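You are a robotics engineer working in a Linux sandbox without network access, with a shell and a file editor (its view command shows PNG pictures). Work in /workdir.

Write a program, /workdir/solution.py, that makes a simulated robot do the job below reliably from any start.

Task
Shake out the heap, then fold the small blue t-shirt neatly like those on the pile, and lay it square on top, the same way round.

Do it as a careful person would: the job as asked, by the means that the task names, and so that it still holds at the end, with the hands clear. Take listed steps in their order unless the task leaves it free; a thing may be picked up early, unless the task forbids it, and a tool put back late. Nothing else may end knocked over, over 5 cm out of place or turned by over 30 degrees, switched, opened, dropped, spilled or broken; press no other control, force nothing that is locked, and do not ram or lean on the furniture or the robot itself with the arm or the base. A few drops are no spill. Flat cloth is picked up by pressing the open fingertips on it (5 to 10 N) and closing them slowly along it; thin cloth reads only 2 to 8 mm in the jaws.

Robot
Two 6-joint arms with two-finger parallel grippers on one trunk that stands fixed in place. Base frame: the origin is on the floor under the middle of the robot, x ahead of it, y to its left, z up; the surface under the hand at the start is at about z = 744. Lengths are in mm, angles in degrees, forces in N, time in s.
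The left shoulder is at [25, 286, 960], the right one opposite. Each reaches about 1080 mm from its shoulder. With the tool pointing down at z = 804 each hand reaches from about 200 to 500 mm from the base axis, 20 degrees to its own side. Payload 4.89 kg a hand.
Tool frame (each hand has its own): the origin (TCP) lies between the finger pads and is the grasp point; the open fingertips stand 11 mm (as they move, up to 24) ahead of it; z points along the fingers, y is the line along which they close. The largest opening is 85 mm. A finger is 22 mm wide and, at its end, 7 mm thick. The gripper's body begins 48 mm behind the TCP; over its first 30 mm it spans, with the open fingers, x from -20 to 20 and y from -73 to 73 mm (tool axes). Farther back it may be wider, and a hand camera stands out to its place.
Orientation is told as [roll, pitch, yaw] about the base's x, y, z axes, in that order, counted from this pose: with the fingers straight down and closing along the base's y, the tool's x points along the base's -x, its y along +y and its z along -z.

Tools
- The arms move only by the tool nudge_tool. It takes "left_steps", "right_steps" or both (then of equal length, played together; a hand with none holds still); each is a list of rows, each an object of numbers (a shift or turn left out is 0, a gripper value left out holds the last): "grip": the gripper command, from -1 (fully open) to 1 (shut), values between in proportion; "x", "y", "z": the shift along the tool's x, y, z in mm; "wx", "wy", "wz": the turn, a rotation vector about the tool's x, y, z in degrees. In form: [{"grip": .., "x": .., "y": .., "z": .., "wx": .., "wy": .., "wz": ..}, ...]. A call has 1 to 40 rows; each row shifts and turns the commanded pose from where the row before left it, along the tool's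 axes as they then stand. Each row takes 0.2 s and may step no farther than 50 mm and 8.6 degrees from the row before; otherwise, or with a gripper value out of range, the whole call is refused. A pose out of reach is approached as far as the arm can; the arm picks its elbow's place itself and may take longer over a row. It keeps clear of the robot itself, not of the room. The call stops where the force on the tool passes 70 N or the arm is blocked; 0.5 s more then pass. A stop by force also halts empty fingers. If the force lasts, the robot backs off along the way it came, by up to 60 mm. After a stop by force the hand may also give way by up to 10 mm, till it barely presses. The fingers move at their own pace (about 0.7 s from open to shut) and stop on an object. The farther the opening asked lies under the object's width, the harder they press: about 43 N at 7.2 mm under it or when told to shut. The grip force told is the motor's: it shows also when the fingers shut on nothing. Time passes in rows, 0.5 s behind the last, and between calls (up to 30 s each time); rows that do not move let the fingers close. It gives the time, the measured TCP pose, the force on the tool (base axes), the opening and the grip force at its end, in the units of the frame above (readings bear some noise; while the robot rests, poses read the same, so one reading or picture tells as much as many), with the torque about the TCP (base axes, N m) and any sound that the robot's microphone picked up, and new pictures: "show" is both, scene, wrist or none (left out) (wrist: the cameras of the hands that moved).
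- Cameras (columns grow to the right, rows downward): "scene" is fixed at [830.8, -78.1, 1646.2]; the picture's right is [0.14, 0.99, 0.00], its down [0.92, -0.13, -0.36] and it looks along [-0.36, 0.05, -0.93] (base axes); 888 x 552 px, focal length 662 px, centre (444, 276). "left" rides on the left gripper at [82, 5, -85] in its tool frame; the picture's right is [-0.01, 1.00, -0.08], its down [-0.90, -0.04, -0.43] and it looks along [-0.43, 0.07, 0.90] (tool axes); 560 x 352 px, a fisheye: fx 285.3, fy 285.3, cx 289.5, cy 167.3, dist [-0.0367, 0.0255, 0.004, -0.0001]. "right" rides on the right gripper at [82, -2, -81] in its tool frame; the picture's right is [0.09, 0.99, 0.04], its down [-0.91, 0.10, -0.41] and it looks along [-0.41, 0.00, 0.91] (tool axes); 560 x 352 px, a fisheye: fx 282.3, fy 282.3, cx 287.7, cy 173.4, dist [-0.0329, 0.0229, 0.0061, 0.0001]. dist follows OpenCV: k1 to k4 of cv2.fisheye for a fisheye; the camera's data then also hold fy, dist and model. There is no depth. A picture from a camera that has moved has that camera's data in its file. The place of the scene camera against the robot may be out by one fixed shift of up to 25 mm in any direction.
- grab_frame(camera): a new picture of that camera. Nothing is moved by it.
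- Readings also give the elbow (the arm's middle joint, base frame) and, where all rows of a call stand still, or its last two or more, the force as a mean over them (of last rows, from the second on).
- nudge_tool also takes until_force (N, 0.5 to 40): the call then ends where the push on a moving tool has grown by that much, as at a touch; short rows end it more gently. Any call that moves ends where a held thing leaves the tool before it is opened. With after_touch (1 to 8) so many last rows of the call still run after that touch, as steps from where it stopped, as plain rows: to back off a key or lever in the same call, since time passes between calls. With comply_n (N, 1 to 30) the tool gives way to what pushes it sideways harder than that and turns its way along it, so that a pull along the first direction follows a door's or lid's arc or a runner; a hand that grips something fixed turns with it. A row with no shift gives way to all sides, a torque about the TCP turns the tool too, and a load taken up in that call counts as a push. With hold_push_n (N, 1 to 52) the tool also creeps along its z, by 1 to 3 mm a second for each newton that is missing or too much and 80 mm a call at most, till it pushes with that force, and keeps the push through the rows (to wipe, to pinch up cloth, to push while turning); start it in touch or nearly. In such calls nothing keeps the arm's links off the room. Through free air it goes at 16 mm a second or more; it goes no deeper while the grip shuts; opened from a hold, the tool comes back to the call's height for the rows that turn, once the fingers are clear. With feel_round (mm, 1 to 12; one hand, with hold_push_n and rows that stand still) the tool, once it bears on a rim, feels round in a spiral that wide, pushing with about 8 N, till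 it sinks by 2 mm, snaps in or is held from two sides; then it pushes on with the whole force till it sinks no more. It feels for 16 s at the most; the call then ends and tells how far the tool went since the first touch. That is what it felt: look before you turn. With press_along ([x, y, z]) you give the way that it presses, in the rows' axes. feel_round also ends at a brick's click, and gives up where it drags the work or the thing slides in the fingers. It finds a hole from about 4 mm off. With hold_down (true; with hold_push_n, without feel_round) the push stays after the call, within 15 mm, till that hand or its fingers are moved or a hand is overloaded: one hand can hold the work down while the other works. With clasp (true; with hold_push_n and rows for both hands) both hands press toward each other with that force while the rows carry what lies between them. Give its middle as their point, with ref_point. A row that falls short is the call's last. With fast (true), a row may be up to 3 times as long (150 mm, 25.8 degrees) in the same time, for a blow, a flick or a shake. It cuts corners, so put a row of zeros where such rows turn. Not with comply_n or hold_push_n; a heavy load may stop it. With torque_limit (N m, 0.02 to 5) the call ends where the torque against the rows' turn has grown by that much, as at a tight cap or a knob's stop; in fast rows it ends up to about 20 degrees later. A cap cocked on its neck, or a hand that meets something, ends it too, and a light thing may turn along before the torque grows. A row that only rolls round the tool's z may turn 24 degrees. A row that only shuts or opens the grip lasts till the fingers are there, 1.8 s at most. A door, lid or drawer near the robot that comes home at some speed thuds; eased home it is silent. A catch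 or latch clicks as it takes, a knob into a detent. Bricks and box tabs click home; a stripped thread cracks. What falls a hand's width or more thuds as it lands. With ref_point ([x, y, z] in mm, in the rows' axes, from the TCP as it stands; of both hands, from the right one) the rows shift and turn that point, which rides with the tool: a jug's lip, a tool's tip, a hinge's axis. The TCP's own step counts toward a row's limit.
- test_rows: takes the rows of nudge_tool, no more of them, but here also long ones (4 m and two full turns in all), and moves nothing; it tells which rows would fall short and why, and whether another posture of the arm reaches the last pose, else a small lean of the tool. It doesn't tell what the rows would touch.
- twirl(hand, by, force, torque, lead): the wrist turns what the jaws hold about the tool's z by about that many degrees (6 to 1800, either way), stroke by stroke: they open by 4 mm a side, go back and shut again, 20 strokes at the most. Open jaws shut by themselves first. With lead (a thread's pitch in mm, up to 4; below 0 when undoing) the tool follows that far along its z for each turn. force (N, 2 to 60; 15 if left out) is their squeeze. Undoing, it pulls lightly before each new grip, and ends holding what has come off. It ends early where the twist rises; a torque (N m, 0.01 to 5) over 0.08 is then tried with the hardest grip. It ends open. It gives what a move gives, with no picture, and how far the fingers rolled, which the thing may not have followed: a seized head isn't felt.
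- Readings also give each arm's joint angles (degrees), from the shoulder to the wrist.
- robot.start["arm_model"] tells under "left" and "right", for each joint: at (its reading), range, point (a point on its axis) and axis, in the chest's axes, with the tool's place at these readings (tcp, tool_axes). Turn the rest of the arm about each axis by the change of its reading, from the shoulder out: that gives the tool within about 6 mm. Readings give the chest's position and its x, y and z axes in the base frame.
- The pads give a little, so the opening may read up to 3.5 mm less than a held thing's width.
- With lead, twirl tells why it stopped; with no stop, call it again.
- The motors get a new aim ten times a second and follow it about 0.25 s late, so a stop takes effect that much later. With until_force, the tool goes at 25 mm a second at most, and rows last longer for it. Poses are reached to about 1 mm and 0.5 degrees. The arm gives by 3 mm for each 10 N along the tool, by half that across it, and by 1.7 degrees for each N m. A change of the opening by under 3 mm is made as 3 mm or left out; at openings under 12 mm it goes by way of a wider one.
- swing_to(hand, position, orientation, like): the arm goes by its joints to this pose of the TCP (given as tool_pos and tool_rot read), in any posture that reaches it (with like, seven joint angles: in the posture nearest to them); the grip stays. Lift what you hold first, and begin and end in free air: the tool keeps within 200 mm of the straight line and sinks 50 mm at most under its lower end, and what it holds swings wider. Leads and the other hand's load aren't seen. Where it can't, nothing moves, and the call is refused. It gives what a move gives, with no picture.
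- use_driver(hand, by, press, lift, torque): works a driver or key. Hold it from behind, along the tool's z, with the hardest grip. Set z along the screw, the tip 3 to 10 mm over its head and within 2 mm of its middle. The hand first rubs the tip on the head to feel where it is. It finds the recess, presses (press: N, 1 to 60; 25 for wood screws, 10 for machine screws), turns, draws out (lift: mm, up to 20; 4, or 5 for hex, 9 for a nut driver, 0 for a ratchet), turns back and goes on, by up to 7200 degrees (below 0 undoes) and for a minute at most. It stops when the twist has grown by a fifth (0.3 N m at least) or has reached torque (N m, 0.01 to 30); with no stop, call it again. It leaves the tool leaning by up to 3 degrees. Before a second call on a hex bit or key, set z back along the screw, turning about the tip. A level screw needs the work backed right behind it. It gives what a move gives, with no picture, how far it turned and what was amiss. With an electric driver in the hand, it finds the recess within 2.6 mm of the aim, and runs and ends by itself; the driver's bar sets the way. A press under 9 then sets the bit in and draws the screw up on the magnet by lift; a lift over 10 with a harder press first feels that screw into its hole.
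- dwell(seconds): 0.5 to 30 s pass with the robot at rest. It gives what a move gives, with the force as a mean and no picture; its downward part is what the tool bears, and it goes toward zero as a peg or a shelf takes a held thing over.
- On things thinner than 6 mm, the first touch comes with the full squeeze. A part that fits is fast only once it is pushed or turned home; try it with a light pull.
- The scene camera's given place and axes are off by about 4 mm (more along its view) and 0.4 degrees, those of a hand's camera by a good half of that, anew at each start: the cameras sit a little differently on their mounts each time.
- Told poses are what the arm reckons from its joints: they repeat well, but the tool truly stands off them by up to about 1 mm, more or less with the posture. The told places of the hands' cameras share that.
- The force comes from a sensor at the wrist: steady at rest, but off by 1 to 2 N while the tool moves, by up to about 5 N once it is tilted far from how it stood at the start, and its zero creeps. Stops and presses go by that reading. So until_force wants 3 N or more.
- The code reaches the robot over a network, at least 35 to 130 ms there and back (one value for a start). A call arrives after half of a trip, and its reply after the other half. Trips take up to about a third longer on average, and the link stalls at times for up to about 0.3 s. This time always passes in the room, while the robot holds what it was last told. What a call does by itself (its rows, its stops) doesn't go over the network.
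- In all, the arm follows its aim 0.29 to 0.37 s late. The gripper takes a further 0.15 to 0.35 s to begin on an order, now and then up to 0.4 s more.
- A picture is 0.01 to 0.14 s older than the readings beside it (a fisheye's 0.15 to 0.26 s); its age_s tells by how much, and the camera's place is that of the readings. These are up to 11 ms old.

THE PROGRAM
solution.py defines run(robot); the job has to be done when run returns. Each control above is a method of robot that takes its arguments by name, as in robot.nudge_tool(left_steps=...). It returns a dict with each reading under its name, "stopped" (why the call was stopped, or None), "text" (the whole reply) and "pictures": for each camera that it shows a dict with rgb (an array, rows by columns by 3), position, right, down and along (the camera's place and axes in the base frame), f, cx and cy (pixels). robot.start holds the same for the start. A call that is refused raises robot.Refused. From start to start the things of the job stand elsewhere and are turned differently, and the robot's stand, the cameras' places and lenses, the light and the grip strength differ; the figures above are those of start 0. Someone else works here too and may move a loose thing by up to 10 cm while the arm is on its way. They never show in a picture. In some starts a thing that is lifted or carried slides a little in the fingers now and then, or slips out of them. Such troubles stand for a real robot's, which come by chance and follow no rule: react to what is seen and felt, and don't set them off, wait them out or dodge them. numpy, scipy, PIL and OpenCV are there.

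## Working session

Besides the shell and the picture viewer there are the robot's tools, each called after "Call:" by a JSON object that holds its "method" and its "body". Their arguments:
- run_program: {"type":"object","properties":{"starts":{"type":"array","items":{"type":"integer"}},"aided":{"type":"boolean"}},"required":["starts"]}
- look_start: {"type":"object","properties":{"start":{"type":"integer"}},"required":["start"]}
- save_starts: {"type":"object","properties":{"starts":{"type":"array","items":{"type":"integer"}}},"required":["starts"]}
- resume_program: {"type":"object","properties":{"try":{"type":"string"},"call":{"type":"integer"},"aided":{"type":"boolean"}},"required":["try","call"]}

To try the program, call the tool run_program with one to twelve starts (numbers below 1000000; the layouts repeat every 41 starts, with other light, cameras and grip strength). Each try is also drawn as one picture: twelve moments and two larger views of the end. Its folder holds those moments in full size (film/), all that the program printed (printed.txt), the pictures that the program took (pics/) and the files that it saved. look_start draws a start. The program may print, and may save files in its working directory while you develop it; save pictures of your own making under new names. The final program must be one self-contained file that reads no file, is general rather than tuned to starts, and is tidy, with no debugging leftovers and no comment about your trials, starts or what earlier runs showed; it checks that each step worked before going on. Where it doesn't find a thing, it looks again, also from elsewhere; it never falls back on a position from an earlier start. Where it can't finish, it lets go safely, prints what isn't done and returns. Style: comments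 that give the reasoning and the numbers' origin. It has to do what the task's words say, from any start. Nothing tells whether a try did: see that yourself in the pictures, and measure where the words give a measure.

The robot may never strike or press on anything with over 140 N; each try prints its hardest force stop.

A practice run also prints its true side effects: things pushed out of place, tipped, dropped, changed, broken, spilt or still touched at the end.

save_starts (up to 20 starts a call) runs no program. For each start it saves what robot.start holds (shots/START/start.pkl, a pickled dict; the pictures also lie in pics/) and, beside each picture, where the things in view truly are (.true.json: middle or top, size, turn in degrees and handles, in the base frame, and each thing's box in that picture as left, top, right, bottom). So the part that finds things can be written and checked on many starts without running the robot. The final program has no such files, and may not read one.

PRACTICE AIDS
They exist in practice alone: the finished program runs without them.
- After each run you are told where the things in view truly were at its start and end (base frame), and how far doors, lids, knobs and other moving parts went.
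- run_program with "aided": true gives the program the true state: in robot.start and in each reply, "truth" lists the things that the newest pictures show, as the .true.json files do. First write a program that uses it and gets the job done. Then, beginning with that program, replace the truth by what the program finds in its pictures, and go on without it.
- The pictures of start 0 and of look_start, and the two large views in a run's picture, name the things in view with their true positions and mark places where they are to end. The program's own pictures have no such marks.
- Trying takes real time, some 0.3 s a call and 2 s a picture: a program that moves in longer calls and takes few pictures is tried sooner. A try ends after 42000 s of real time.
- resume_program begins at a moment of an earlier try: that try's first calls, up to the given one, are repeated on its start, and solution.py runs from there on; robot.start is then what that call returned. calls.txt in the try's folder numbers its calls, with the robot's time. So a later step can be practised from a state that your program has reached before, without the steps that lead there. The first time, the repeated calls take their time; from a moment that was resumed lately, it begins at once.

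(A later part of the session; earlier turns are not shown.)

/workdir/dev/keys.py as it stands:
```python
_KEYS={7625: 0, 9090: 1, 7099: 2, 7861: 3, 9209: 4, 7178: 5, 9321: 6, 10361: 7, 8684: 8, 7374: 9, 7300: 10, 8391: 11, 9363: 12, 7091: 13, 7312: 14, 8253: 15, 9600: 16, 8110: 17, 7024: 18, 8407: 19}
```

View /workdir/pics/m0.png

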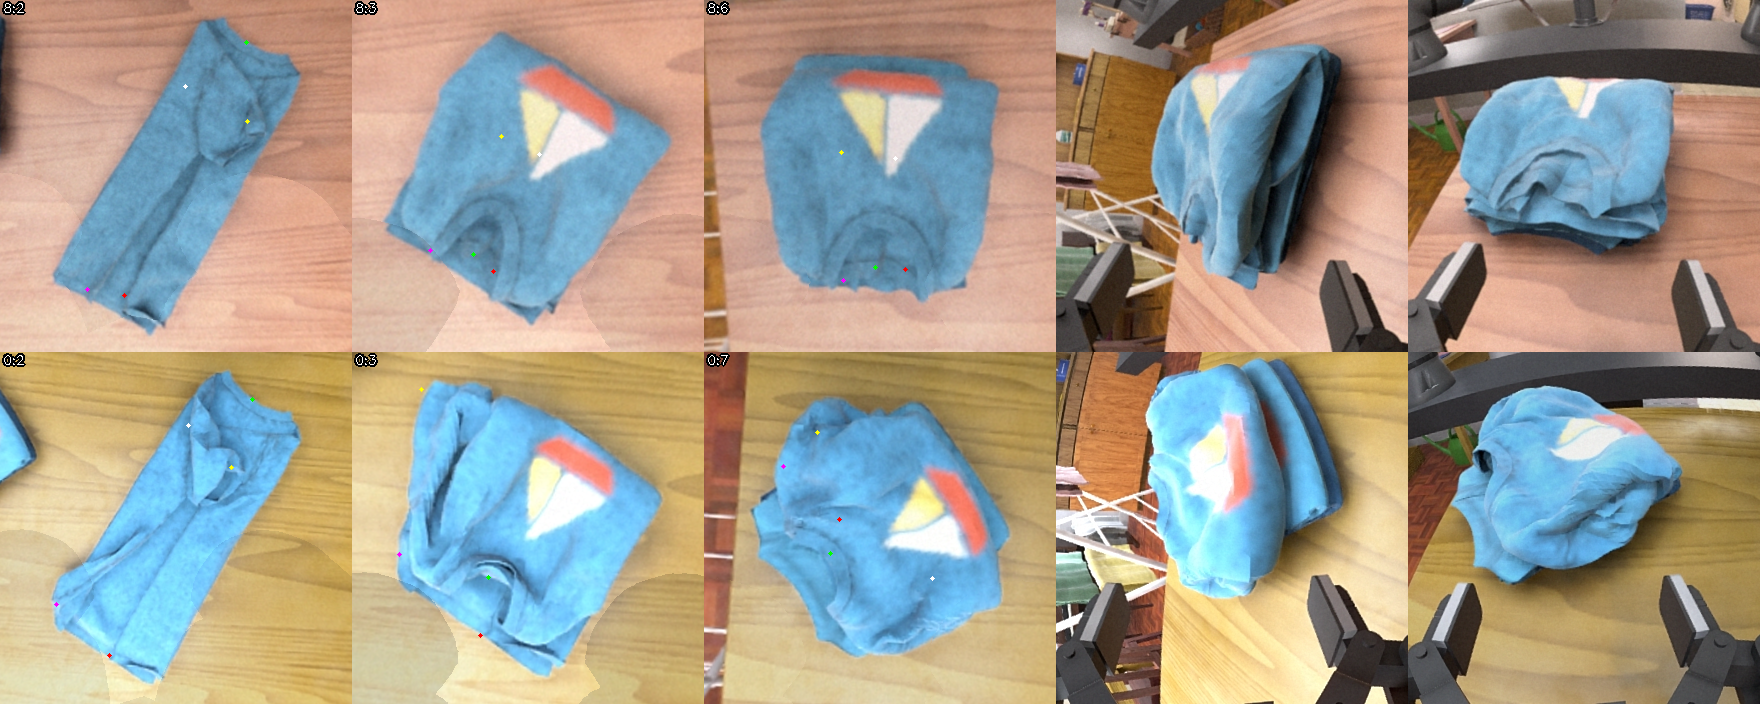

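```bash
cd /workdir; ls src dev runs | head -150; wc -l src/*.py dev/*.py; cat dev/mk.sh
```

```text
dev:
close.py
dbg.py
dry.sh
e1.py
e2.py
e3.py
e4.py
e5.py
e6.py
e7.py
ed.py
fake.py
geo.py
hangs.py
keys.py
kin.py
layouts.pkl
lib.py
mk.sh
mkstate.py
mont.py
mot.py
stages.py
state.py
t1.py
t10.py
t11.py
t12.py
t13.py
t14.py
t15.py
t16.py
t2.py
t3.py
t4.py
t5.py
t6.py
t7.py
t8.py
t9.py
v1.py
vis.py
why.py

runs:
002_start1
003_start0
004_start0
004_start3
005_start1
005_start2
006_start0
006_start1
006_start10
006_start11
006_start2
006_start3
006_start4
006_start5
006_start6
006_start7
006_start8
006_start9
007_start0
007_start1
007_start10
007_start11
007_start2
007_start3
007_start4
007_start5
007_start6
007_start7
007_start8
007_start9
008_start0
008_start1
008_start10
008_start11
008_start2
008_start3
008_start4
008_start5
008_start6
008_start7
008_start8
008_start9
009_start8
010_start0

src:
a_geo.py
b_arm.py
c_body.py
d_room.py
e_view.py
f_shirt.py
g_hands.py
h_lay.py
i_job.py
    89 src/a_geo.py
   146 src/b_arm.py
   138 src/c_body.py
    38 src/d_room.py
    81 src/e_view.py
    92 src/f_shirt.py
   110 src/g_hands.py
   131 src/h_lay.py
   191 src/i_job.py
    15 dev/close.py
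    38 dev/dbg.py
    20 dev/e1.py
    32 dev/e2.py
    18 dev/e3.py
   102 dev/e4.py
    40 dev/e5.py
    65 dev/e6.py
    28 dev/e7.py
     8 dev/ed.py
    31 dev/fake.py
    31 dev/geo.py
    10 dev/hangs.py
     1 dev/keys.py
    30 dev/kin.py
    12 dev/lib.py
    12 dev/mkstate.py
    12 dev/mont.py
    39 dev/mot.py
    29 dev/stages.py
     1 dev/state.py
    28 dev/t1.py
    31 dev/t10.py
    30 dev/t11.py
     6 dev/t12.py
    21 dev/t13.py
    20 dev/t14.py
     8 dev/t15.py
    11 dev/t16.py
    35 dev/t2.py
    25 dev/t3.py
    16 dev/t4.py
     7 dev/t5.py
     8 dev/t6.py
    14 dev/t7.py
    17 dev/t8.py
    10 dev/t9.py
     6 dev/v1.py
    28 dev/vis.py
    11 dev/why.py
  1922 total
cd /workdir/dev; cat ../src/[a-y]_*.py dbg.py keys.py "$@" > ../solution.py
```

```bash
cd /workdir; cat src/a_geo.py src/b_arm.py src/c_body.py
```

```text
import collections
import contextlib
import itertools

import cv2
import numpy as np
from scipy import ndimage as ndi
from scipy.spatial import cKDTree
from scipy.spatial.transform import Rotation

HANDS = ("left", "right")
LEFT, RIGHT = 0, 1
DOWN = np.diag([-1.0, 1.0, -1.0])  # tool axes at roll = pitch = yaw = 0
UP = np.array([0.0, 0.0, 1.0])


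class Trouble(Exception):
    """A step did not work; the caller looks again and decides anew."""


# ---------------------------------------------------------------- geometry

def norm(v):
    return np.linalg.norm(v, axis=-1)


def dot(a, b):
    return np.einsum("...i,...i->...", a, b)


def unit(v):
    v = np.asarray(v, float)
    return v / np.maximum(norm(v), 1e-9)[..., None]


def heading(v):
    return float(np.degrees(np.arctan2(v[1], v[0])))


def toward(degrees):
    return np.array([np.cos(np.radians(degrees)), np.sin(np.radians(degrees))])


def wrap(degrees):
    return (degrees + 180.0) % 360.0 - 180.0


def turned(points, degrees):
    """Points (2D or 3D) turned about the vertical through the origin."""
    c, s = toward(degrees)
    out = np.array(points, float)
    out[..., :2] = out[..., :2] @ np.array([[c, s], [-s, c]])
    return out


class Frame:
    """A place and a heading on the table."""

    def __init__(self, origin, angle):
        self.origin, self.angle = np.asarray(origin, float), angle

    def place(self, points):
        return self.origin + turned(points, self.angle)

    def local(self, points):
        return turned(points - self.origin, -self.angle)


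def project(cam, points):
    """Pixels of base-frame points; what lies behind the lens lands far outside."""
    d = np.asarray(points, float) - cam["position"]
    x, y, z = (d @ np.asarray(cam[k]) for k in ("right", "down", "along"))
    r = np.maximum(np.hypot(x, y), 1e-9)
    angle = np.arctan2(r, z)
    if cam.get("model") == "fisheye":
        bent = angle * np.polyval([*cam["dist"][::-1], 1.0], angle ** 2)
    else:
        bent = np.tan(np.minimum(angle, 1.45))
    scale = np.where(angle < 1.45, bent, 50.0) / r
    return np.stack([cam["cx"] + cam["f"] * x * scale,
                     cam["cy"] + cam.get("fy", cam["f"]) * y * scale], -1)


def sample(image, pixels):
    """Image values at a 2D array of pixels, zero outside the picture."""
    pixels = pixels.astype(np.float32)
    return cv2.remap(image, pixels[..., 0], pixels[..., 1], cv2.INTER_LINEAR)


# ---------------------------------------------------------------- the arms
# A hand's pose is six numbers: the place of the shut fingertips, the lean of the
# fingers toward x and y (degrees), and the spin about the vertical.

TIP = 24.0  # shut fingertips ahead of the TCP
# Link sizes from robot.start["arm_model"]; the left arm mirrors the right one.
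ARM_BASE = np.array([60.0, -420.0, 960.0])
UPPER_ARM, FOREARM, SHOULDER_OUT, WRIST_OUT, WRIST, HAND = 425.0, 392.0, 138.0, 134.0, 100.0, 242.3
# Capsules: foot, shoulder, upper arm, elbow, forearm, two wrist housings, gripper,
# knuckles, fingers, camera. They touch about where test_rows says that the links meet.
LINK_RADII = np.array([65.0, 62, 50, 62, 42, 44, 44, 44, 24, 14, 26])


def tool_axes(pose):
    flat = np.reshape(pose, (-1, 6))
    lean = Rotation.from_rotvec(flat[:, [4, 3, 5]] * [1, -1, 0], degrees=True)
    spin = Rotation.from_rotvec(flat[:, 5:] * UP, degrees=True)
    return ((lean * spin).as_matrix() @ DOWN).reshape(np.shape(pose)[:-1] + (3, 3))


def pose_of(tcp, axes, spin_near):
    z = axes[:, 2]
    lean = unit(z[:2]) * np.degrees(np.arccos(np.clip(-z[2], -1, 1)))
    rest = DOWN @ tool_axes([0, 0, 0, *lean, 0]).T @ axes @ DOWN
    return np.array([*(tcp + TIP * z), *lean, spin_near + wrap(heading(rest[:, 0]) - spin_near)])


def posture(hand, poses):
    """Inverse kinematics, elbow up. Gives the capsules' ends (n, 11, 2, 3) and the
    room left to each limit of the arm (mm or degrees, negative when past it)."""
    mirror = np.array([1.0, 1.0 if hand == RIGHT else -1.0, 1.0])
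    x, y, z = np.moveaxis(tool_axes(poses), -1, 0) * mirror
    tcp = poses[:, :3] * mirror - TIP * z
    head = tcp - HAND * z
    out = head - ARM_BASE
    radius = norm(out[:, :2])
    pan = np.arctan2(out[:, 1], out[:, 0]) - np.arcsin(np.minimum(WRIST_OUT / radius, 1))
    ahead = np.stack([np.cos(pan), np.sin(pan), 0 * pan], -1)
    side = np.cross(UP, ahead)
    link = unit(np.cross(z, side))
    wrist2 = head - WRIST * link
    wrist1 = wrist2 - WRIST_OUT * side
    far, high = dot(wrist1 - ARM_BASE, ahead), wrist1[:, 2] - ARM_BASE[2]
    reach = np.hypot(far, high)
    bend = np.arccos(np.clip((reach ** 2 - UPPER_ARM ** 2 - FOREARM ** 2)
                             / (2 * UPPER_ARM * FOREARM), -1, 1))
    lift = np.arctan2(far, high) - np.arctan2(FOREARM * np.sin(bend),
                                              UPPER_ARM + FOREARM * np.cos(bend))
    base = ARM_BASE + 0 * tcp
    elbow = base + UPPER_ARM * (np.sin(lift)[:, None] * ahead + np.cos(lift)[:, None] * UP)
    pitch = np.degrees(lift + bend + np.arctan2(link[:, 2], dot(link, ahead)))
    swing = np.degrees(np.arcsin(dot(z, side)))
    about = np.degrees(pan) - mirror[1] * poses[:, 5]
    roll = about + wrap(np.degrees(np.arctan2(dot(np.cross(x, link), z), -dot(link, x))) - about)
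    ends = np.array([
        (base - 150 * UP, base), (base, base + 180 * side),
        (base + SHOULDER_OUT * side, elbow + SHOULDER_OUT * side), (elbow + 180 * side, elbow),
        (elbow, wrist1), (wrist1 - 12 * side, wrist2), (wrist2 - 20 * link, head),
        (head - 20 * z, tcp - 110 * z), (tcp - 60 * z - 45 * y, tcp - 60 * z + 45 * y),
        (tcp - 50 * z, tcp + 10 * z), (tcp - 95 * z - 45 * x, tcp - 92 * z + 84 * x)])
    room = np.stack([806 - reach, reach - 215, radius - 230, pitch + 55, 260 - pitch,
                     65 - abs(swing), 168 - abs(roll), np.degrees(lift) + 40], -1)
    return np.moveaxis(ends, 2, 0) * mirror, room


def gaps(ends_a, radii_a, ends_b, radii_b):
    """For each capsule of a, its distance to the nearest capsule of b."""
    a, b = ends_a[..., :, None, :, :], ends_b[..., None, :, :, :]
    u, v = a[..., 1, :] - a[..., 0, :], b[..., 1, :] - b[..., 0, :]
    w = a[..., 0, :] - b[..., 0, :]
    uu, uv, vv, uw, vw = dot(u, u), dot(u, v), dot(v, v), dot(u, w), dot(v, w)
    s = np.clip((uv * vw - vv * uw) / (uu * vv - uv ** 2 + 1e-6), 0, 1)
    t = np.clip((uv * s + vw) / vv, 0, 1)
    s = np.clip((uv * t - uw) / uu, 0, 1)
    return (norm(w + s[..., None] * u - t[..., None] * v) - radii_b).min(-1) - radii_a


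class Planner:
    """Bends a two-handed path until both arms keep clear of each other and the room."""

    FIXED = 1e3  # weight of a number that must stay as given

    def __init__(self, table):
        self.table = table
        self.airer = None

    def shortfall(self, path):
        """By how much each margin is missed at each of the (n, 2, 6) poses."""
        arms = [posture(hand, path[:, hand]) for hand in (LEFT, RIGHT)]
        apart = gaps(arms[LEFT][0][:, 1:], LINK_RADII[1:], arms[RIGHT][0][:, 3:], LINK_RADII[3:])
        room = [apart - np.where(LINK_RADII[1:] >= 50, 55, 35)]
        for ends, limits in arms:
            over = (ends[..., 2].min(-1) - LINK_RADII - self.table)[:, [5, 7, 8, 10]]
            room += [limits, over - [70, 45, 12, 35],
                     gaps(ends[:, 6:], LINK_RADII[6:], ends[:, :3], LINK_RADII[:3]) - 40]
            if self.airer:
                points = np.linspace(ends[:, 3:, 0], ends[:, 3:, 1], 9) - [*self.airer.origin, self.table]
                room.append(airer_distance(turned(points, -self.airer.angle)).min(0) - LINK_RADII[3:] - 50)
        return np.maximum(-np.concatenate(room, -1), 0)

    def worst(self, path):
        """The largest shortfall along a path, between its poses too."""
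        return self.shortfall(np.linspace(path[:-1], path[1:], 6).reshape(-1, 2, 6)).max()

    def refine(self, path, wish, weight, level=None, evenness=1.0):
        """Damped least squares on the distance from the wish, on unevenness and on missed
        margins. level is {pose number: hands whose jaws must slant as wished}.
        Gives the path, its cost and its largest shortfall."""
        n = len(path)
        free = (weight < self.FIXED).ravel()
        steps = np.diff(np.eye(n), axis=0)
        stiff = np.kron(steps.T @ steps, np.diag(np.tile([0.04, 0.04, 0.04, 0.3, 0.3, 0.2], 2) ** 2))
        stiff = evenness ** 2 * stiff + np.diag(np.where(free, weight.ravel(), 0) ** 2)
        levelled, slant = np.zeros((n, 2)), tool_axes(wish)[..., 2, 1]
        for index, hands in (level or {}).items():
            levelled[index, hands] = 100.0

        def faults(paths):
            short = self.shortfall(paths.reshape(-1, 2, 6)).reshape(paths.shape[:-2] + (-1,))
            return np.concatenate([short, levelled * (tool_axes(paths)[..., 2, 1] - slant)], -1)

        def cost(x, fault):
            return (fault ** 2).sum() + (x - wish).ravel() @ stiff @ (x - wish).ravel()

        fault, damping = faults(path), 0.03
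        now = cost(path, fault)
        for _ in range(40 if free.any() else 0):
            slope = (faults(path + 0.05 * np.eye(12).reshape(12, 1, 2, 6)) - fault) / 0.05
            hessian = stiff.copy()
            for i in range(n):
                hessian[12 * i:12 * i + 12, 12 * i:12 * i + 12] += slope[:, i] @ slope[:, i].T
            gradient = dot(slope, fault).T.ravel() + stiff @ (path - wish).ravel()
            hessian, step, gain = hessian[np.ix_(free, free)], np.zeros(12 * n), 0.0
            while gain <= 0 and damping < 1e3:
                step[free] = np.linalg.solve(hessian + damping * np.eye(free.sum()), -gradient[free])
                trial = path + step.reshape(path.shape) * min(1, 25 / (abs(step).max() + 1e-9))
                trial_fault = faults(trial)
                gain = now - cost(trial, trial_fault)
                damping *= 0.3 if gain > 0 else 5
            if gain > 0:
                path, fault, now = trial, trial_fault, now - gain
            if gain <= 0.002 * now:
                break
        return path, now, abs(fault).max()


# ---------------------------------------------------------------- moving

ROW_TIME = 0.2
FULL_OPEN = 85.0
PARKED = np.array([150.0, -60.0, 1080.0, 0.0, 0.0, 60.0])  # right hand, over the robot's own bench


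class Body:
    """The two arms: plans paths, plays them as rows and keeps the commanded poses."""

    def __init__(self, robot, table):
        self.robot = robot
        self.reply = robot.start
        self.planner = Planner(table)
        self.aim = np.zeros((2, 6))
        self.aim = self.measured()

    def reading(self, name):
        return np.array([self.reply[f"{hand}_{name}"] for hand in HANDS], float)

    def measured(self):
        axes = Rotation.from_euler("xyz", self.reading("tool_rot"), degrees=True).as_matrix() @ DOWN
        return np.array([pose_of(*hand) for hand in zip(self.reading("tool_pos"), axes, self.aim[:, 5])])

    def off_aim(self):
        return norm((self.measured() - self.aim)[:, :3]).max()

    def picture(self, camera):
        return self.robot.grab_frame(camera=camera)["pictures"][camera]

    def send(self, rows, **options):
        self.reply = self.robot.nudge_tool(**{f"{HANDS[h]}_steps": r for h, r in rows.items()}, **options)

    def play(self, path, speed=225.0, opening=None, **options):
        """Goes through the (n, 2, 6) poses at that speed (mm/s); opening is {hand: mm}."""
        opening = opening or {}
        path = np.concatenate([self.aim[None], path])
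        hands = [h for h in (LEFT, RIGHT) if h in opening or np.ptp(path[:, h], axis=0).max() > 0.01]
        if not hands:
            return
        shifts, turns = self.steps(path)
        if not options.get("fast"):
            rows = np.maximum(norm(shifts) / (speed * ROW_TIME), norm(turns) / 7.8).max(1) + 1e-6
            clock = np.concatenate([[0], np.cumsum(rows)])
            ticks = np.linspace(0, clock[-1], int(np.ceil(clock[-1])) + 1)
            path = np.apply_along_axis(lambda values: np.interp(ticks, clock, values), 0, path)
            shifts, turns = self.steps(path)
        rows = {h: as_rows(shifts[:, h], turns[:, h]) for h in hands}
        for hand, width in opening.items():
            rows[hand][0].update(grip_row(width))
        for first in range(0, len(shifts), 40):
            self.send({h: r[first:first + 40] for h, r in rows.items()}, **options)
            self.aim = path[min(first + 40, len(shifts))].copy()
            # A hand that runs out of a quick move reads up to 10 mm behind its aim.
            if not self.reply["stopped"] and self.off_aim() > 12:
                self.reply = self.robot.dwell(seconds=0.5)
            if self.reply["stopped"] or self.off_aim() > 20:
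                self.aim = self.measured()
                if "changed by as much" in (self.reply["stopped"] or ""):  # the touch that was asked for
                    return
                raise Trouble(self.reply["stopped"] or "a hand fell short of its aim")

    @staticmethod
    def steps(path):
        """Shifts and turns from pose to pose, in the tool's axes."""
        axes = tool_axes(path)
        back = axes[:-1].swapaxes(-1, -2)
        shifts = (back @ np.diff(path[..., :3] - TIP * axes[..., 2], axis=0)[..., None])[..., 0]
        turns = Rotation.from_matrix((back @ axes[1:]).reshape(-1, 3, 3)).as_rotvec(degrees=True)
        return shifts, turns.reshape(shifts.shape)

    def in_reach(self, path):
        """Whether the robot itself agrees that it can follow the poses from where it is."""
        picks = np.unique(np.linspace(0, len(path) - 1, 40).round().astype(int))
        shifts, turns = self.steps(np.concatenate([self.aim[None], path[picks]]))
        rows = {f"{hand}_steps": as_rows(shifts[:, h], turns[:, h]) for h, hand in enumerate(HANDS)}
        return "fall short" not in self.robot.test_rows(**rows)["text"]

    def settle(self, seconds=0.5):
        """Rests in free air, where the hands stand at their aims."""
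        self.reply = self.robot.dwell(seconds=seconds)
        self.aim = self.measured()

    def shifted(self, hands, shift):
        poses = self.aim.copy()
        poses[hands, :3] += shift
        return poses

    def leg(self, start, goal, give_way=0.0):
        """A bowed way between two pairs of poses; the right hand keeps aside by up to give_way mm."""
        count = int(max(norm((goal - start)[:, :3]).max() / 40, abs(goal - start)[:, 3:].max() / 15)) + 4
        shares = np.linspace(0, 1, count)[:, None, None]
        wish = start + (goal - start) * shares
        bulge = np.sin(np.pi * shares[:, 0]) ** 0.5
        wish[:, :, 2] += bulge * np.minimum([60 + give_way / 2, 60], 0.5 * norm((goal - start)[:, :2]) + give_way)
        wish[:, RIGHT, :2] += give_way * bulge * unit(PARKED[:2] - wish[:, RIGHT, :2])
        weight = np.tile([0.01, 0.01, 0.1, 0.01, 0.01, 0.01], (count, 2, 1))
        weight[[0, -1]] = Planner.FIXED
        if not give_way:
            weight[:, abs(goal - start).max(1) < 0.01] = Planner.FIXED
        return self.planner.refine(wish, wish, weight)[0]

    def route(self, start, goal):
        """A clear way for both hands, at once or else one after the other; None if there is none."""
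        allowed = max(10, 2 + self.planner.shortfall(np.array([start, goal])).max())
        left_first, right_first = np.array([[goal[LEFT], start[RIGHT]], [start[LEFT], goal[RIGHT]]])
        for stops, give_way in (([], 0), ([left_first], 0), ([right_first], 0), ([], 150), ([], 300)):
            stops = [start, *stops, goal]
            path = np.vstack([self.leg(a, b, give_way) for a, b in zip(stops, stops[1:])])
            if self.planner.worst(path) <= allowed:
                return path
        return None

    def travel(self, goal, opening=None):
        path = self.route(self.aim, np.array(goal))
        if path is None:
            raise Trouble("no clear way for the arms")
        self.play(path[1:], opening=opening)

    def aim_camera(self, eye, lean, spin=0.0):
        """Brings the left camera to the place eye, the right hand out of its view."""
        pose = np.array([0, 0, 0, *lean, spin], float)
        pose[:3] = eye - tool_axes(pose) @ [80, 0, -83 - TIP]  # the camera's place on the hand
        wish = np.array([[pose, PARKED]])
        weight = np.array([[[0.05, 0.05, 0.02, 0.2, 0.2, 0.2], [Planner.FIXED] * 6]])
        self.travel(self.planner.refine(wish, wish, weight)[0][0], opening={LEFT: FULL_OPEN})
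        self.settle()  # pictures are up to 0.26 s older than their poses
        return self.picture("left")


def as_rows(shifts, turns):
    return [dict(zip(("x", "y", "z", "wx", "wy", "wz"), row)) for row in np.hstack([shifts, turns]).tolist()]


def grip_row(width):
    return {"grip": float(1 - 2 * width / FULL_OPEN)}
```

```bash
cd /workdir; cat src/d_room.py src/e_view.py src/f_shirt.py src/g_hands.py
```

```text
# ---------------------------------------------------------------- the airer

# Its bars about the crossing of the side that faces the table (z from the table top),
# triangulated from pictures: two slanted poles, two top rails, two middle rails.
AIRER = np.array([[[0, 0, -22], [-211, 0, 553]], [[0, 0, -22], [211, 0, 553]],
                  [[-211, 0, 553], [-211, -600, 553]], [[211, 0, 553], [211, -600, 553]],
                  [[-128, 0, 318], [-128, -600, 318]], [[128, 0, 318], [128, -600, 318]]], float)


def airer_distance(points):
    """From the wedge that the bars enclose, in the airer's own frame; negative inside."""
    x, y, z = np.moveaxis(points, -1, 0)
    beyond = np.stack([y, z - 553, 0.939 * abs(x) - 0.344 * (z + 22)], -1)
    return norm(np.maximum(beyond, 0)) + np.minimum(beyond.max(-1), 0)


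def find_airer(cams, table):
    """Places the airer's bars where all pictures show thin white lines."""
    lines = []
    for cam in cams:
        pale = cv2.GaussianBlur(cam["rgb"].min(-1).astype(np.float32), (0, 0), 1.0)
        lines.append(np.minimum(cv2.morphologyEx(pale, cv2.MORPH_TOPHAT, np.ones((21, 21))), 70))
    shares = np.linspace(0.05, 1, 16)[:, None]
    marks = np.concatenate([a + (b - a) * shares * (1 if i < 2 else 0.2)  # washing hides the rails
                            for i, (a, b) in enumerate(AIRER[:4])])
    best = np.array([650.0, -170.0, 0.0])
    for span, step, blur in ((200, 10, 4.0), (16, 4, 1.5)):
        shifts = np.arange(-span, span + 1.0, step)
        places = np.array([(best[0] + x, best[1] + y, table) for x in shifts for y in shifts])
        images = [cv2.GaussianBlur(line, (0, 0), blur) for line in lines]
        yaws = best[2] + np.linspace(-1, 1, 9) * (2 + span / 20)
        scores = np.array([sum(sample(image, project(cam, places[:, None] + turned(marks, yaw))).mean(1)
                               for image, cam in zip(images, cams)) for yaw in yaws])
        i, j = np.unravel_index(scores.argmax(), scores.shape)
        best = np.array([*places[j, :2], yaws[i]])
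    return Frame(best[:2], best[2]), scores.max()


# ---------------------------------------------------------------- the table from above

CELL = 2.0  # mm a cell of the top view
CORNER = np.array([150.0, -300.0])  # base-frame place of its first cell
CELLS = (480, 680)


def to_cell(points):
    return (np.asarray(points)[..., :2] - CORNER) / CELL


def blueness(rgb):
    """Above zero on blue and teal cloth, below on wood, whatever the brightness."""
    r, g, b = np.moveaxis(cv2.GaussianBlur(rgb.astype(np.float32), (0, 0), 0.7), -1, 0)
    return (b - r) / (r + g + b + 30)


class TopView:
    """Pictures laid onto a level plane, less what the arms hide."""

    def __init__(self, shots, height):
        self.points = np.moveaxis(np.indices(CELLS), 0, -1) * CELL + CORNER
        plane = np.dstack([self.points, np.full(CELLS, height)])
        best = np.zeros(CELLS, np.float32)
        self.rgb = np.zeros(CELLS + (3,), np.uint8)
        for cam, poses in shots:
            pixels = project(cam, plane)
            quality = sample(self.clear_part(cam, poses), pixels)
            self.rgb[quality > best] = sample(cam["rgb"], pixels)[quality > best]
            best = np.maximum(best, quality)
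        self.seen = best > 2
        self.blue = blueness(self.rgb)

    @staticmethod
    def clear_part(cam, poses):
        """For each pixel, its distance from the picture's rim and from the arms."""
        clear = np.zeros(cam["rgb"].shape[:2], np.uint8)
        clear[1:-1, 1:-1] = 1
        balls = []
        for hand in (LEFT, RIGHT):
            ends, axes = posture(hand, poses[hand][None])[0][0], tool_axes(poses[hand])
            links = list(zip(ends, LINK_RADII))
            if norm(cam["position"] - poses[hand, :3]) < 200:  # its own hand: only the open fingers show
                links = links[:7] + [(poses[hand, :3] + np.array(ends) * [1, side, 1] @ axes.T, radius)
                                     for side in (-1, 1) for ends, radius in
                                     (([[0, 47, -20], [0, 50, -55]], 15), ([[0, 72, -60], [0, 30, -68]], 19))]
            balls += [(centre, radius) for (a, b), radius in links for centre in np.linspace(a, b, 12)]
        for centre, radius in balls:
            size = 1.1 * cam["f"] * np.arcsin(min(1, radius / norm(centre - cam["position"])))
            cv2.circle(clear, tuple(map(int, project(cam, centre))), int(size), 0, -1)
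        return cv2.distanceTransform(clear, cv2.DIST_L2, 3)

    def cloths(self, without=None):
        """Masks of the blue things, with their prints filled in; without are points round one to leave out."""
        wood = np.median(self.blue[self.seen & (self.blue < 0.03)])
        sure = self.seen & (self.blue > 0.06)
        if sure.sum() < 500:
            return []
        mask = self.seen & (self.blue > max(0.0, (wood + np.median(self.blue[sure])) / 2))
        if without is not None:
            hull = cv2.convexHull(to_cell(without)[:, ::-1].round().astype(np.int32))
            mask = cv2.fillConvexPoly(mask.astype(np.uint8), hull, 0) > 0
        labels, count = ndi.label(ndi.binary_fill_holes(ndi.binary_opening(mask)))
        found = [labels == i + 1 for i in range(count) if (sure & (labels == i + 1)).sum() * CELL ** 2 > 6000]
        return found


def outline(mask):
    """A mask's rim as base-frame points 2 mm apart, anticlockwise from above."""
    rim = max(cv2.findContours(mask.astype(np.uint8), cv2.RETR_EXTERNAL, cv2.CHAIN_APPROX_NONE)[0], key=len)
    rim = ndi.gaussian_filter1d(rim[:, 0, ::-1] * CELL + CORNER, 1.0, axis=0, mode="wrap")
    return resampled(rim if cv2.contourArea(rim.astype(np.float32), True) > 0 else rim[::-1], 2.0)


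def resampled(loop, spacing):
    loop = np.vstack([loop, loop[:1]])
    run = np.concatenate([[0], np.cumsum(norm(np.diff(loop, axis=0)))])
    at = np.linspace(0, run[-1], int(run[-1] / spacing), endpoint=False)
    return np.stack([np.interp(at, run, loop[:, k]) for k in (0, 1)], -1)


# ---------------------------------------------------------------- the shirt

def stroke(corners):
    """A stretch of outline as complex points 2 mm apart."""
    corners = np.array(corners, float) @ [1, 1j]
    run = np.concatenate([[0], np.cumsum(abs(np.diff(corners)))])
    return np.interp(np.linspace(0, run[-1], int(run[-1] / 2) + 1), run, corners)


def both_sides(half):
    return [(along, -aside) for along, aside in half[:0:-1]] + half


# The cut of the shirt, measured on pictures of it lying flat: first along it toward
# the collar, then to the left. Both stretches run anticlockwise, as outlines do.
LENGTH, HALF_BODY, HALF_SPAN = 430.0, 156.0, 247.0
NECKLINE = [(-14, 0), (-12, 22), (-7, 42), (0, 54), (-10, 64)]
YOKE = stroke(both_sides(NECKLINE + [(-31, 108)]))
COLLAR = stroke(both_sides(NECKLINE + [(-14, 72)]))
HEM = stroke(both_sides([(0, 0), (0, -HALF_BODY), (110, -HALF_BODY)]))


class Cloth:
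    """One blue thing in a top view."""

    def __init__(self, view, mask):
        self.points = view.points[mask]
        self.middle = self.points.mean(0)
        self.area = mask.sum() * CELL ** 2
        self.rim = outline(mask)
        self.whole = view.seen[ndi.binary_dilation(mask, iterations=2)].all()
        self.printed = view.points[ndi.binary_erosion(mask) & (view.blue < 0.25 * np.median(view.blue[mask]))]
        self.print_area = len(self.printed) * CELL ** 2

    def nearest(self, point):
        return self.rim[norm(self.rim - point).argmin()]

    def inward(self, point):
        return unit(self.points[norm(self.points - point) < 45].mean(0) - point)

    def ends(self):
        """The two points of the rim that are farthest apart."""
        apart = norm(self.rim[:, None] - self.rim)
        return self.rim[list(np.unravel_index(apart.argmax(), apart.shape))]

    def tips(self):
        """Points of the rim that stick out, the boldest first."""
        radius = norm(self.rim - self.middle)
        bold = radius - 0.6 * ndi.gaussian_filter1d(radius, 25, mode="wrap")
        peaks = np.flatnonzero(bold == ndi.maximum_filter1d(bold, 25, mode="wrap"))
        return self.rim[peaks[np.argsort(-bold[peaks])]]

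    def matches(self, part):
        """Where a stretch of the cut fits the rim: (misfit in mm, frame), the best first."""
        rim, tree, shape = self.rim @ [1, 1j], cKDTree(self.rim), part - part.mean()

        def laid_on(points):
            middle = points.mean(-1, keepdims=True)
            turn = np.exp(1j * np.angle((points - middle) @ shape.conj()))[..., None]
            return middle + turn * shape, turn

        stretches = rim[(np.arange(len(rim))[:, None] + np.arange(len(part))) % len(rim)]
        rough = abs(laid_on(stretches)[0] - stretches).mean(1)
        found = []
        for points in stretches[rough == ndi.minimum_filter1d(rough, 21, mode="wrap")]:
            for _ in range(25):
                laid, (turn,) = laid_on(points)
                misfit, closest = tree.query(np.c_[laid.real, laid.imag])
                points = rim[closest]
            origin = laid[0] - turn * part[0]
            found.append((np.sqrt(np.mean(misfit ** 2)), Frame([origin.real, origin.imag], np.angle(turn, deg=True))))
        return sorted(found, key=lambda match: match[0])


class Oblong(Frame):
    """A folded shirt: its frame lies midway between its ends and sides and heads for the collar."""

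    def __init__(self, rim, rough_angle):
        angles = rough_angle + np.arange(-30, 31, 3)
        super().__init__(rim.mean(0), min(angles, key=lambda a: np.ptp(turned(rim, -a), axis=0).prod()))
        for _ in range(3):
            along, aside = self.local(rim).T
            self.length, centre = np.ptp(along), (along.min() + along.max()) / 2
            mid = abs(along - centre) < self.length / 2 - 35  # the corners are rounded
            left, right = (np.polyfit(along[part] - centre, aside[part], 1)
                           for part in (mid & (aside > 0), mid & (aside < 0)))
            self.origin = self.place([centre, (left + right)[1] / 2])
            self.angle += np.degrees((left + right)[0] / 2)
        self.width, self.taper = (left - right)[1], (left - right)[0] * self.length
        self.bulge = abs(aside).max() - self.width / 2


# ---------------------------------------------------------------- handling cloth

TABLE_GUESS = 744.0  # from the brief; the true height is felt at the start
HOVER = 70.0  # fingertips over the cloth before a pinch and after letting go
BOTH = [LEFT, RIGHT]


def filled(corners, step=70.0):
    """The poses (..., 6) with more in between, at most step mm or 20 degrees apart."""
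    corners = np.array(corners, float)
    poses = [corners[0]]
    for a, b in zip(corners, corners[1:]):
        count = max(norm((b - a)[..., :3]).max() / step, abs(b - a)[..., 3:].max() / 20)
        poses += list(np.linspace(a, b, int(count) + 2)[1:])
    return np.array(poses)


class Handler(Body):
    """Pinching, carrying and laying down cloth."""

    @property
    def table(self):
        return self.planner.table

    def feel_table(self, spot):
        """Touches bare table with the shut left fingers."""
        self.travel([[*spot, TABLE_GUESS + 30, 0, 0, 0], PARKED], opening={LEFT: 0.0})
        self.play([self.shifted([LEFT], -60 * UP)], speed=15, until_force=5)
        if not self.reply["stopped"]:
            raise Trouble("the table was not felt")
        self.settle()
        self.planner.table = self.aim[LEFT, 2]
        self.play([self.shifted([LEFT], 30 * UP)])

    def plan_carry(self, tracks, closings, twists=(0,)):
        """The best way to pinch and carry. tracks is {hand: (n, 6) wished poses}, with heights
        over the table and spins from that of the pinch, where they start; closings is {hand:
        the heading along which its jaws should close}, give or take one of twists.
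        Gives (cost, path) with a hovering pose added at each end, or None."""
        hands = list(tracks)
        count = len(tracks[hands[0]]) + 2
        wish = np.tile([self.aim[LEFT], PARKED], (count, 1, 1))
        weight = np.full(wish.shape, Planner.FIXED)
        for hand, track in tracks.items():
            wish[:, hand] = track[[0, *range(count - 2), -1]] + [0, 0, self.table, 0, 0, 0]
            wish[[0, -1], hand, :3] -= HOVER * tool_axes(track[[0, -1]])[..., 2]
            weight[:, hand, 3:] = [0.04, 0.04, 0.08]  # in the air the hands may lean as they need
            weight[[1, -2], hand, 3:] = [0.18, 0.18, 0.3]
            weight[:2, hand, 5] = Planner.FIXED
        # The search starts with the right hand leaned out as far as its reach of some 850 mm asks.
        out = wish[:, RIGHT, :2] - ARM_BASE[:2]
        leaned = np.zeros(wish.shape)
        leaned[:, RIGHT, 3:5] = unit(out) * np.clip((norm(out) - 850) / 4 + (wish[:, RIGHT, 2] - self.table) / 15, 0, 50)[:, None]
        choices = [[(spin, twist) for twist in twists for spin in wrap(closings[hand]) + twist + np.arange(-450, 451, 180)
                    if abs(spin + wish[:, hand, 5] - (15, 50)[hand]).max() < 175] for hand in hands]
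        tried = []
        for choice in itertools.product(*choices):
            guess = wish.copy()
            guess[:, hands, 5] += [spin for spin, _ in choice]
            # A quick trial on four poses picks the spins worth planning in full.
            few = [1, count // 3, 2 * count // 3, count - 2]
            _, cost, short = self.planner.refine((guess + leaned)[few], guess[few], weight[few], level={0: hands}, evenness=0.3)
            extra = sum(0.1 * twist ** 2 for _, twist in choice) + 0.05 * abs(guess[0] - self.aim)[:, 5].max()
            tried.append((cost + extra + 20 * short, extra, guess))
        plans = []
        for _, extra, guess in sorted(tried, key=lambda t: t[0])[:5]:
            path, cost, short = self.planner.refine(guess + leaned, guess, weight, level={1: hands})
            way = self.route(self.aim, path[0]) if short < 8 and self.planner.worst(path) < 12 else None
            if way is not None and self.in_reach(np.concatenate([way, path])):
                plans.append((cost + extra, path))
            if len(plans) == 2 or plans and plans[0][0] < 40:
                break
        return min(plans, key=lambda plan: plan[0], default=None)

    def pinch(self, path, hands, opening, height, sweep=np.zeros((2, 2)), push=7):
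        """Goes to the first two poses of a planned carry and pinches the cloth there; from that
        height over the table the hands feel their way down. They move by sweep as they close."""
        path = path[:2] - np.pad(sweep, ((0, 0), (0, 4)))
        self.travel(path[0], opening={hand: opening for hand in hands})
        near = path[1].copy()
        near[hands, 2] += height
        self.play([near], speed=150)
        sinking = hands
        while sinking:
            low = self.aim.copy()
            low[sinking, 2] = path[1, sinking, 2] - 4
            self.play([low], speed=20, until_force=5)
            stop = self.reply["stopped"]
            sinking = [h for h in sinking if len(sinking) > 1 and stop and f"({HANDS[h]}" not in stop
                       and self.aim[h, 2] > path[1, h, 2] + 6]
        widths = np.linspace(opening, 0, int(opening / 8) + 1)[1:]
        swept = self.aim + np.pad(sweep, ((0, 0), (0, 4)))
        shifts, turns = self.steps(np.linspace(self.aim, swept, len(widths) + 1))
        self.send({h: [{**row, **grip_row(width)} for row, width in zip(as_rows(shifts[:, h], turns[:, h]), widths)]
                   + [{}] * 3 * bool(sweep.any()) for h in hands}, hold_push_n=push)
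        self.aim = swept
        # The press moved the aim along the fingers: to where they are, plus 2 mm that the arm gives.
        for hand in hands:
            along = tool_axes(self.aim[hand])[:, 2]
            self.aim[hand, :3] += along * ((self.measured() - self.aim)[hand, :3] @ along + 2)
        self.check_hold(hands)

    def check_hold(self, hands):
        if self.reading("grip_width")[hands].min() < 0.8:
            raise Trouble("the cloth is not in the jaws")

    def let_go(self, hands, opening=26.0):
        self.send({hand: [grip_row(opening)] for hand in hands})
```

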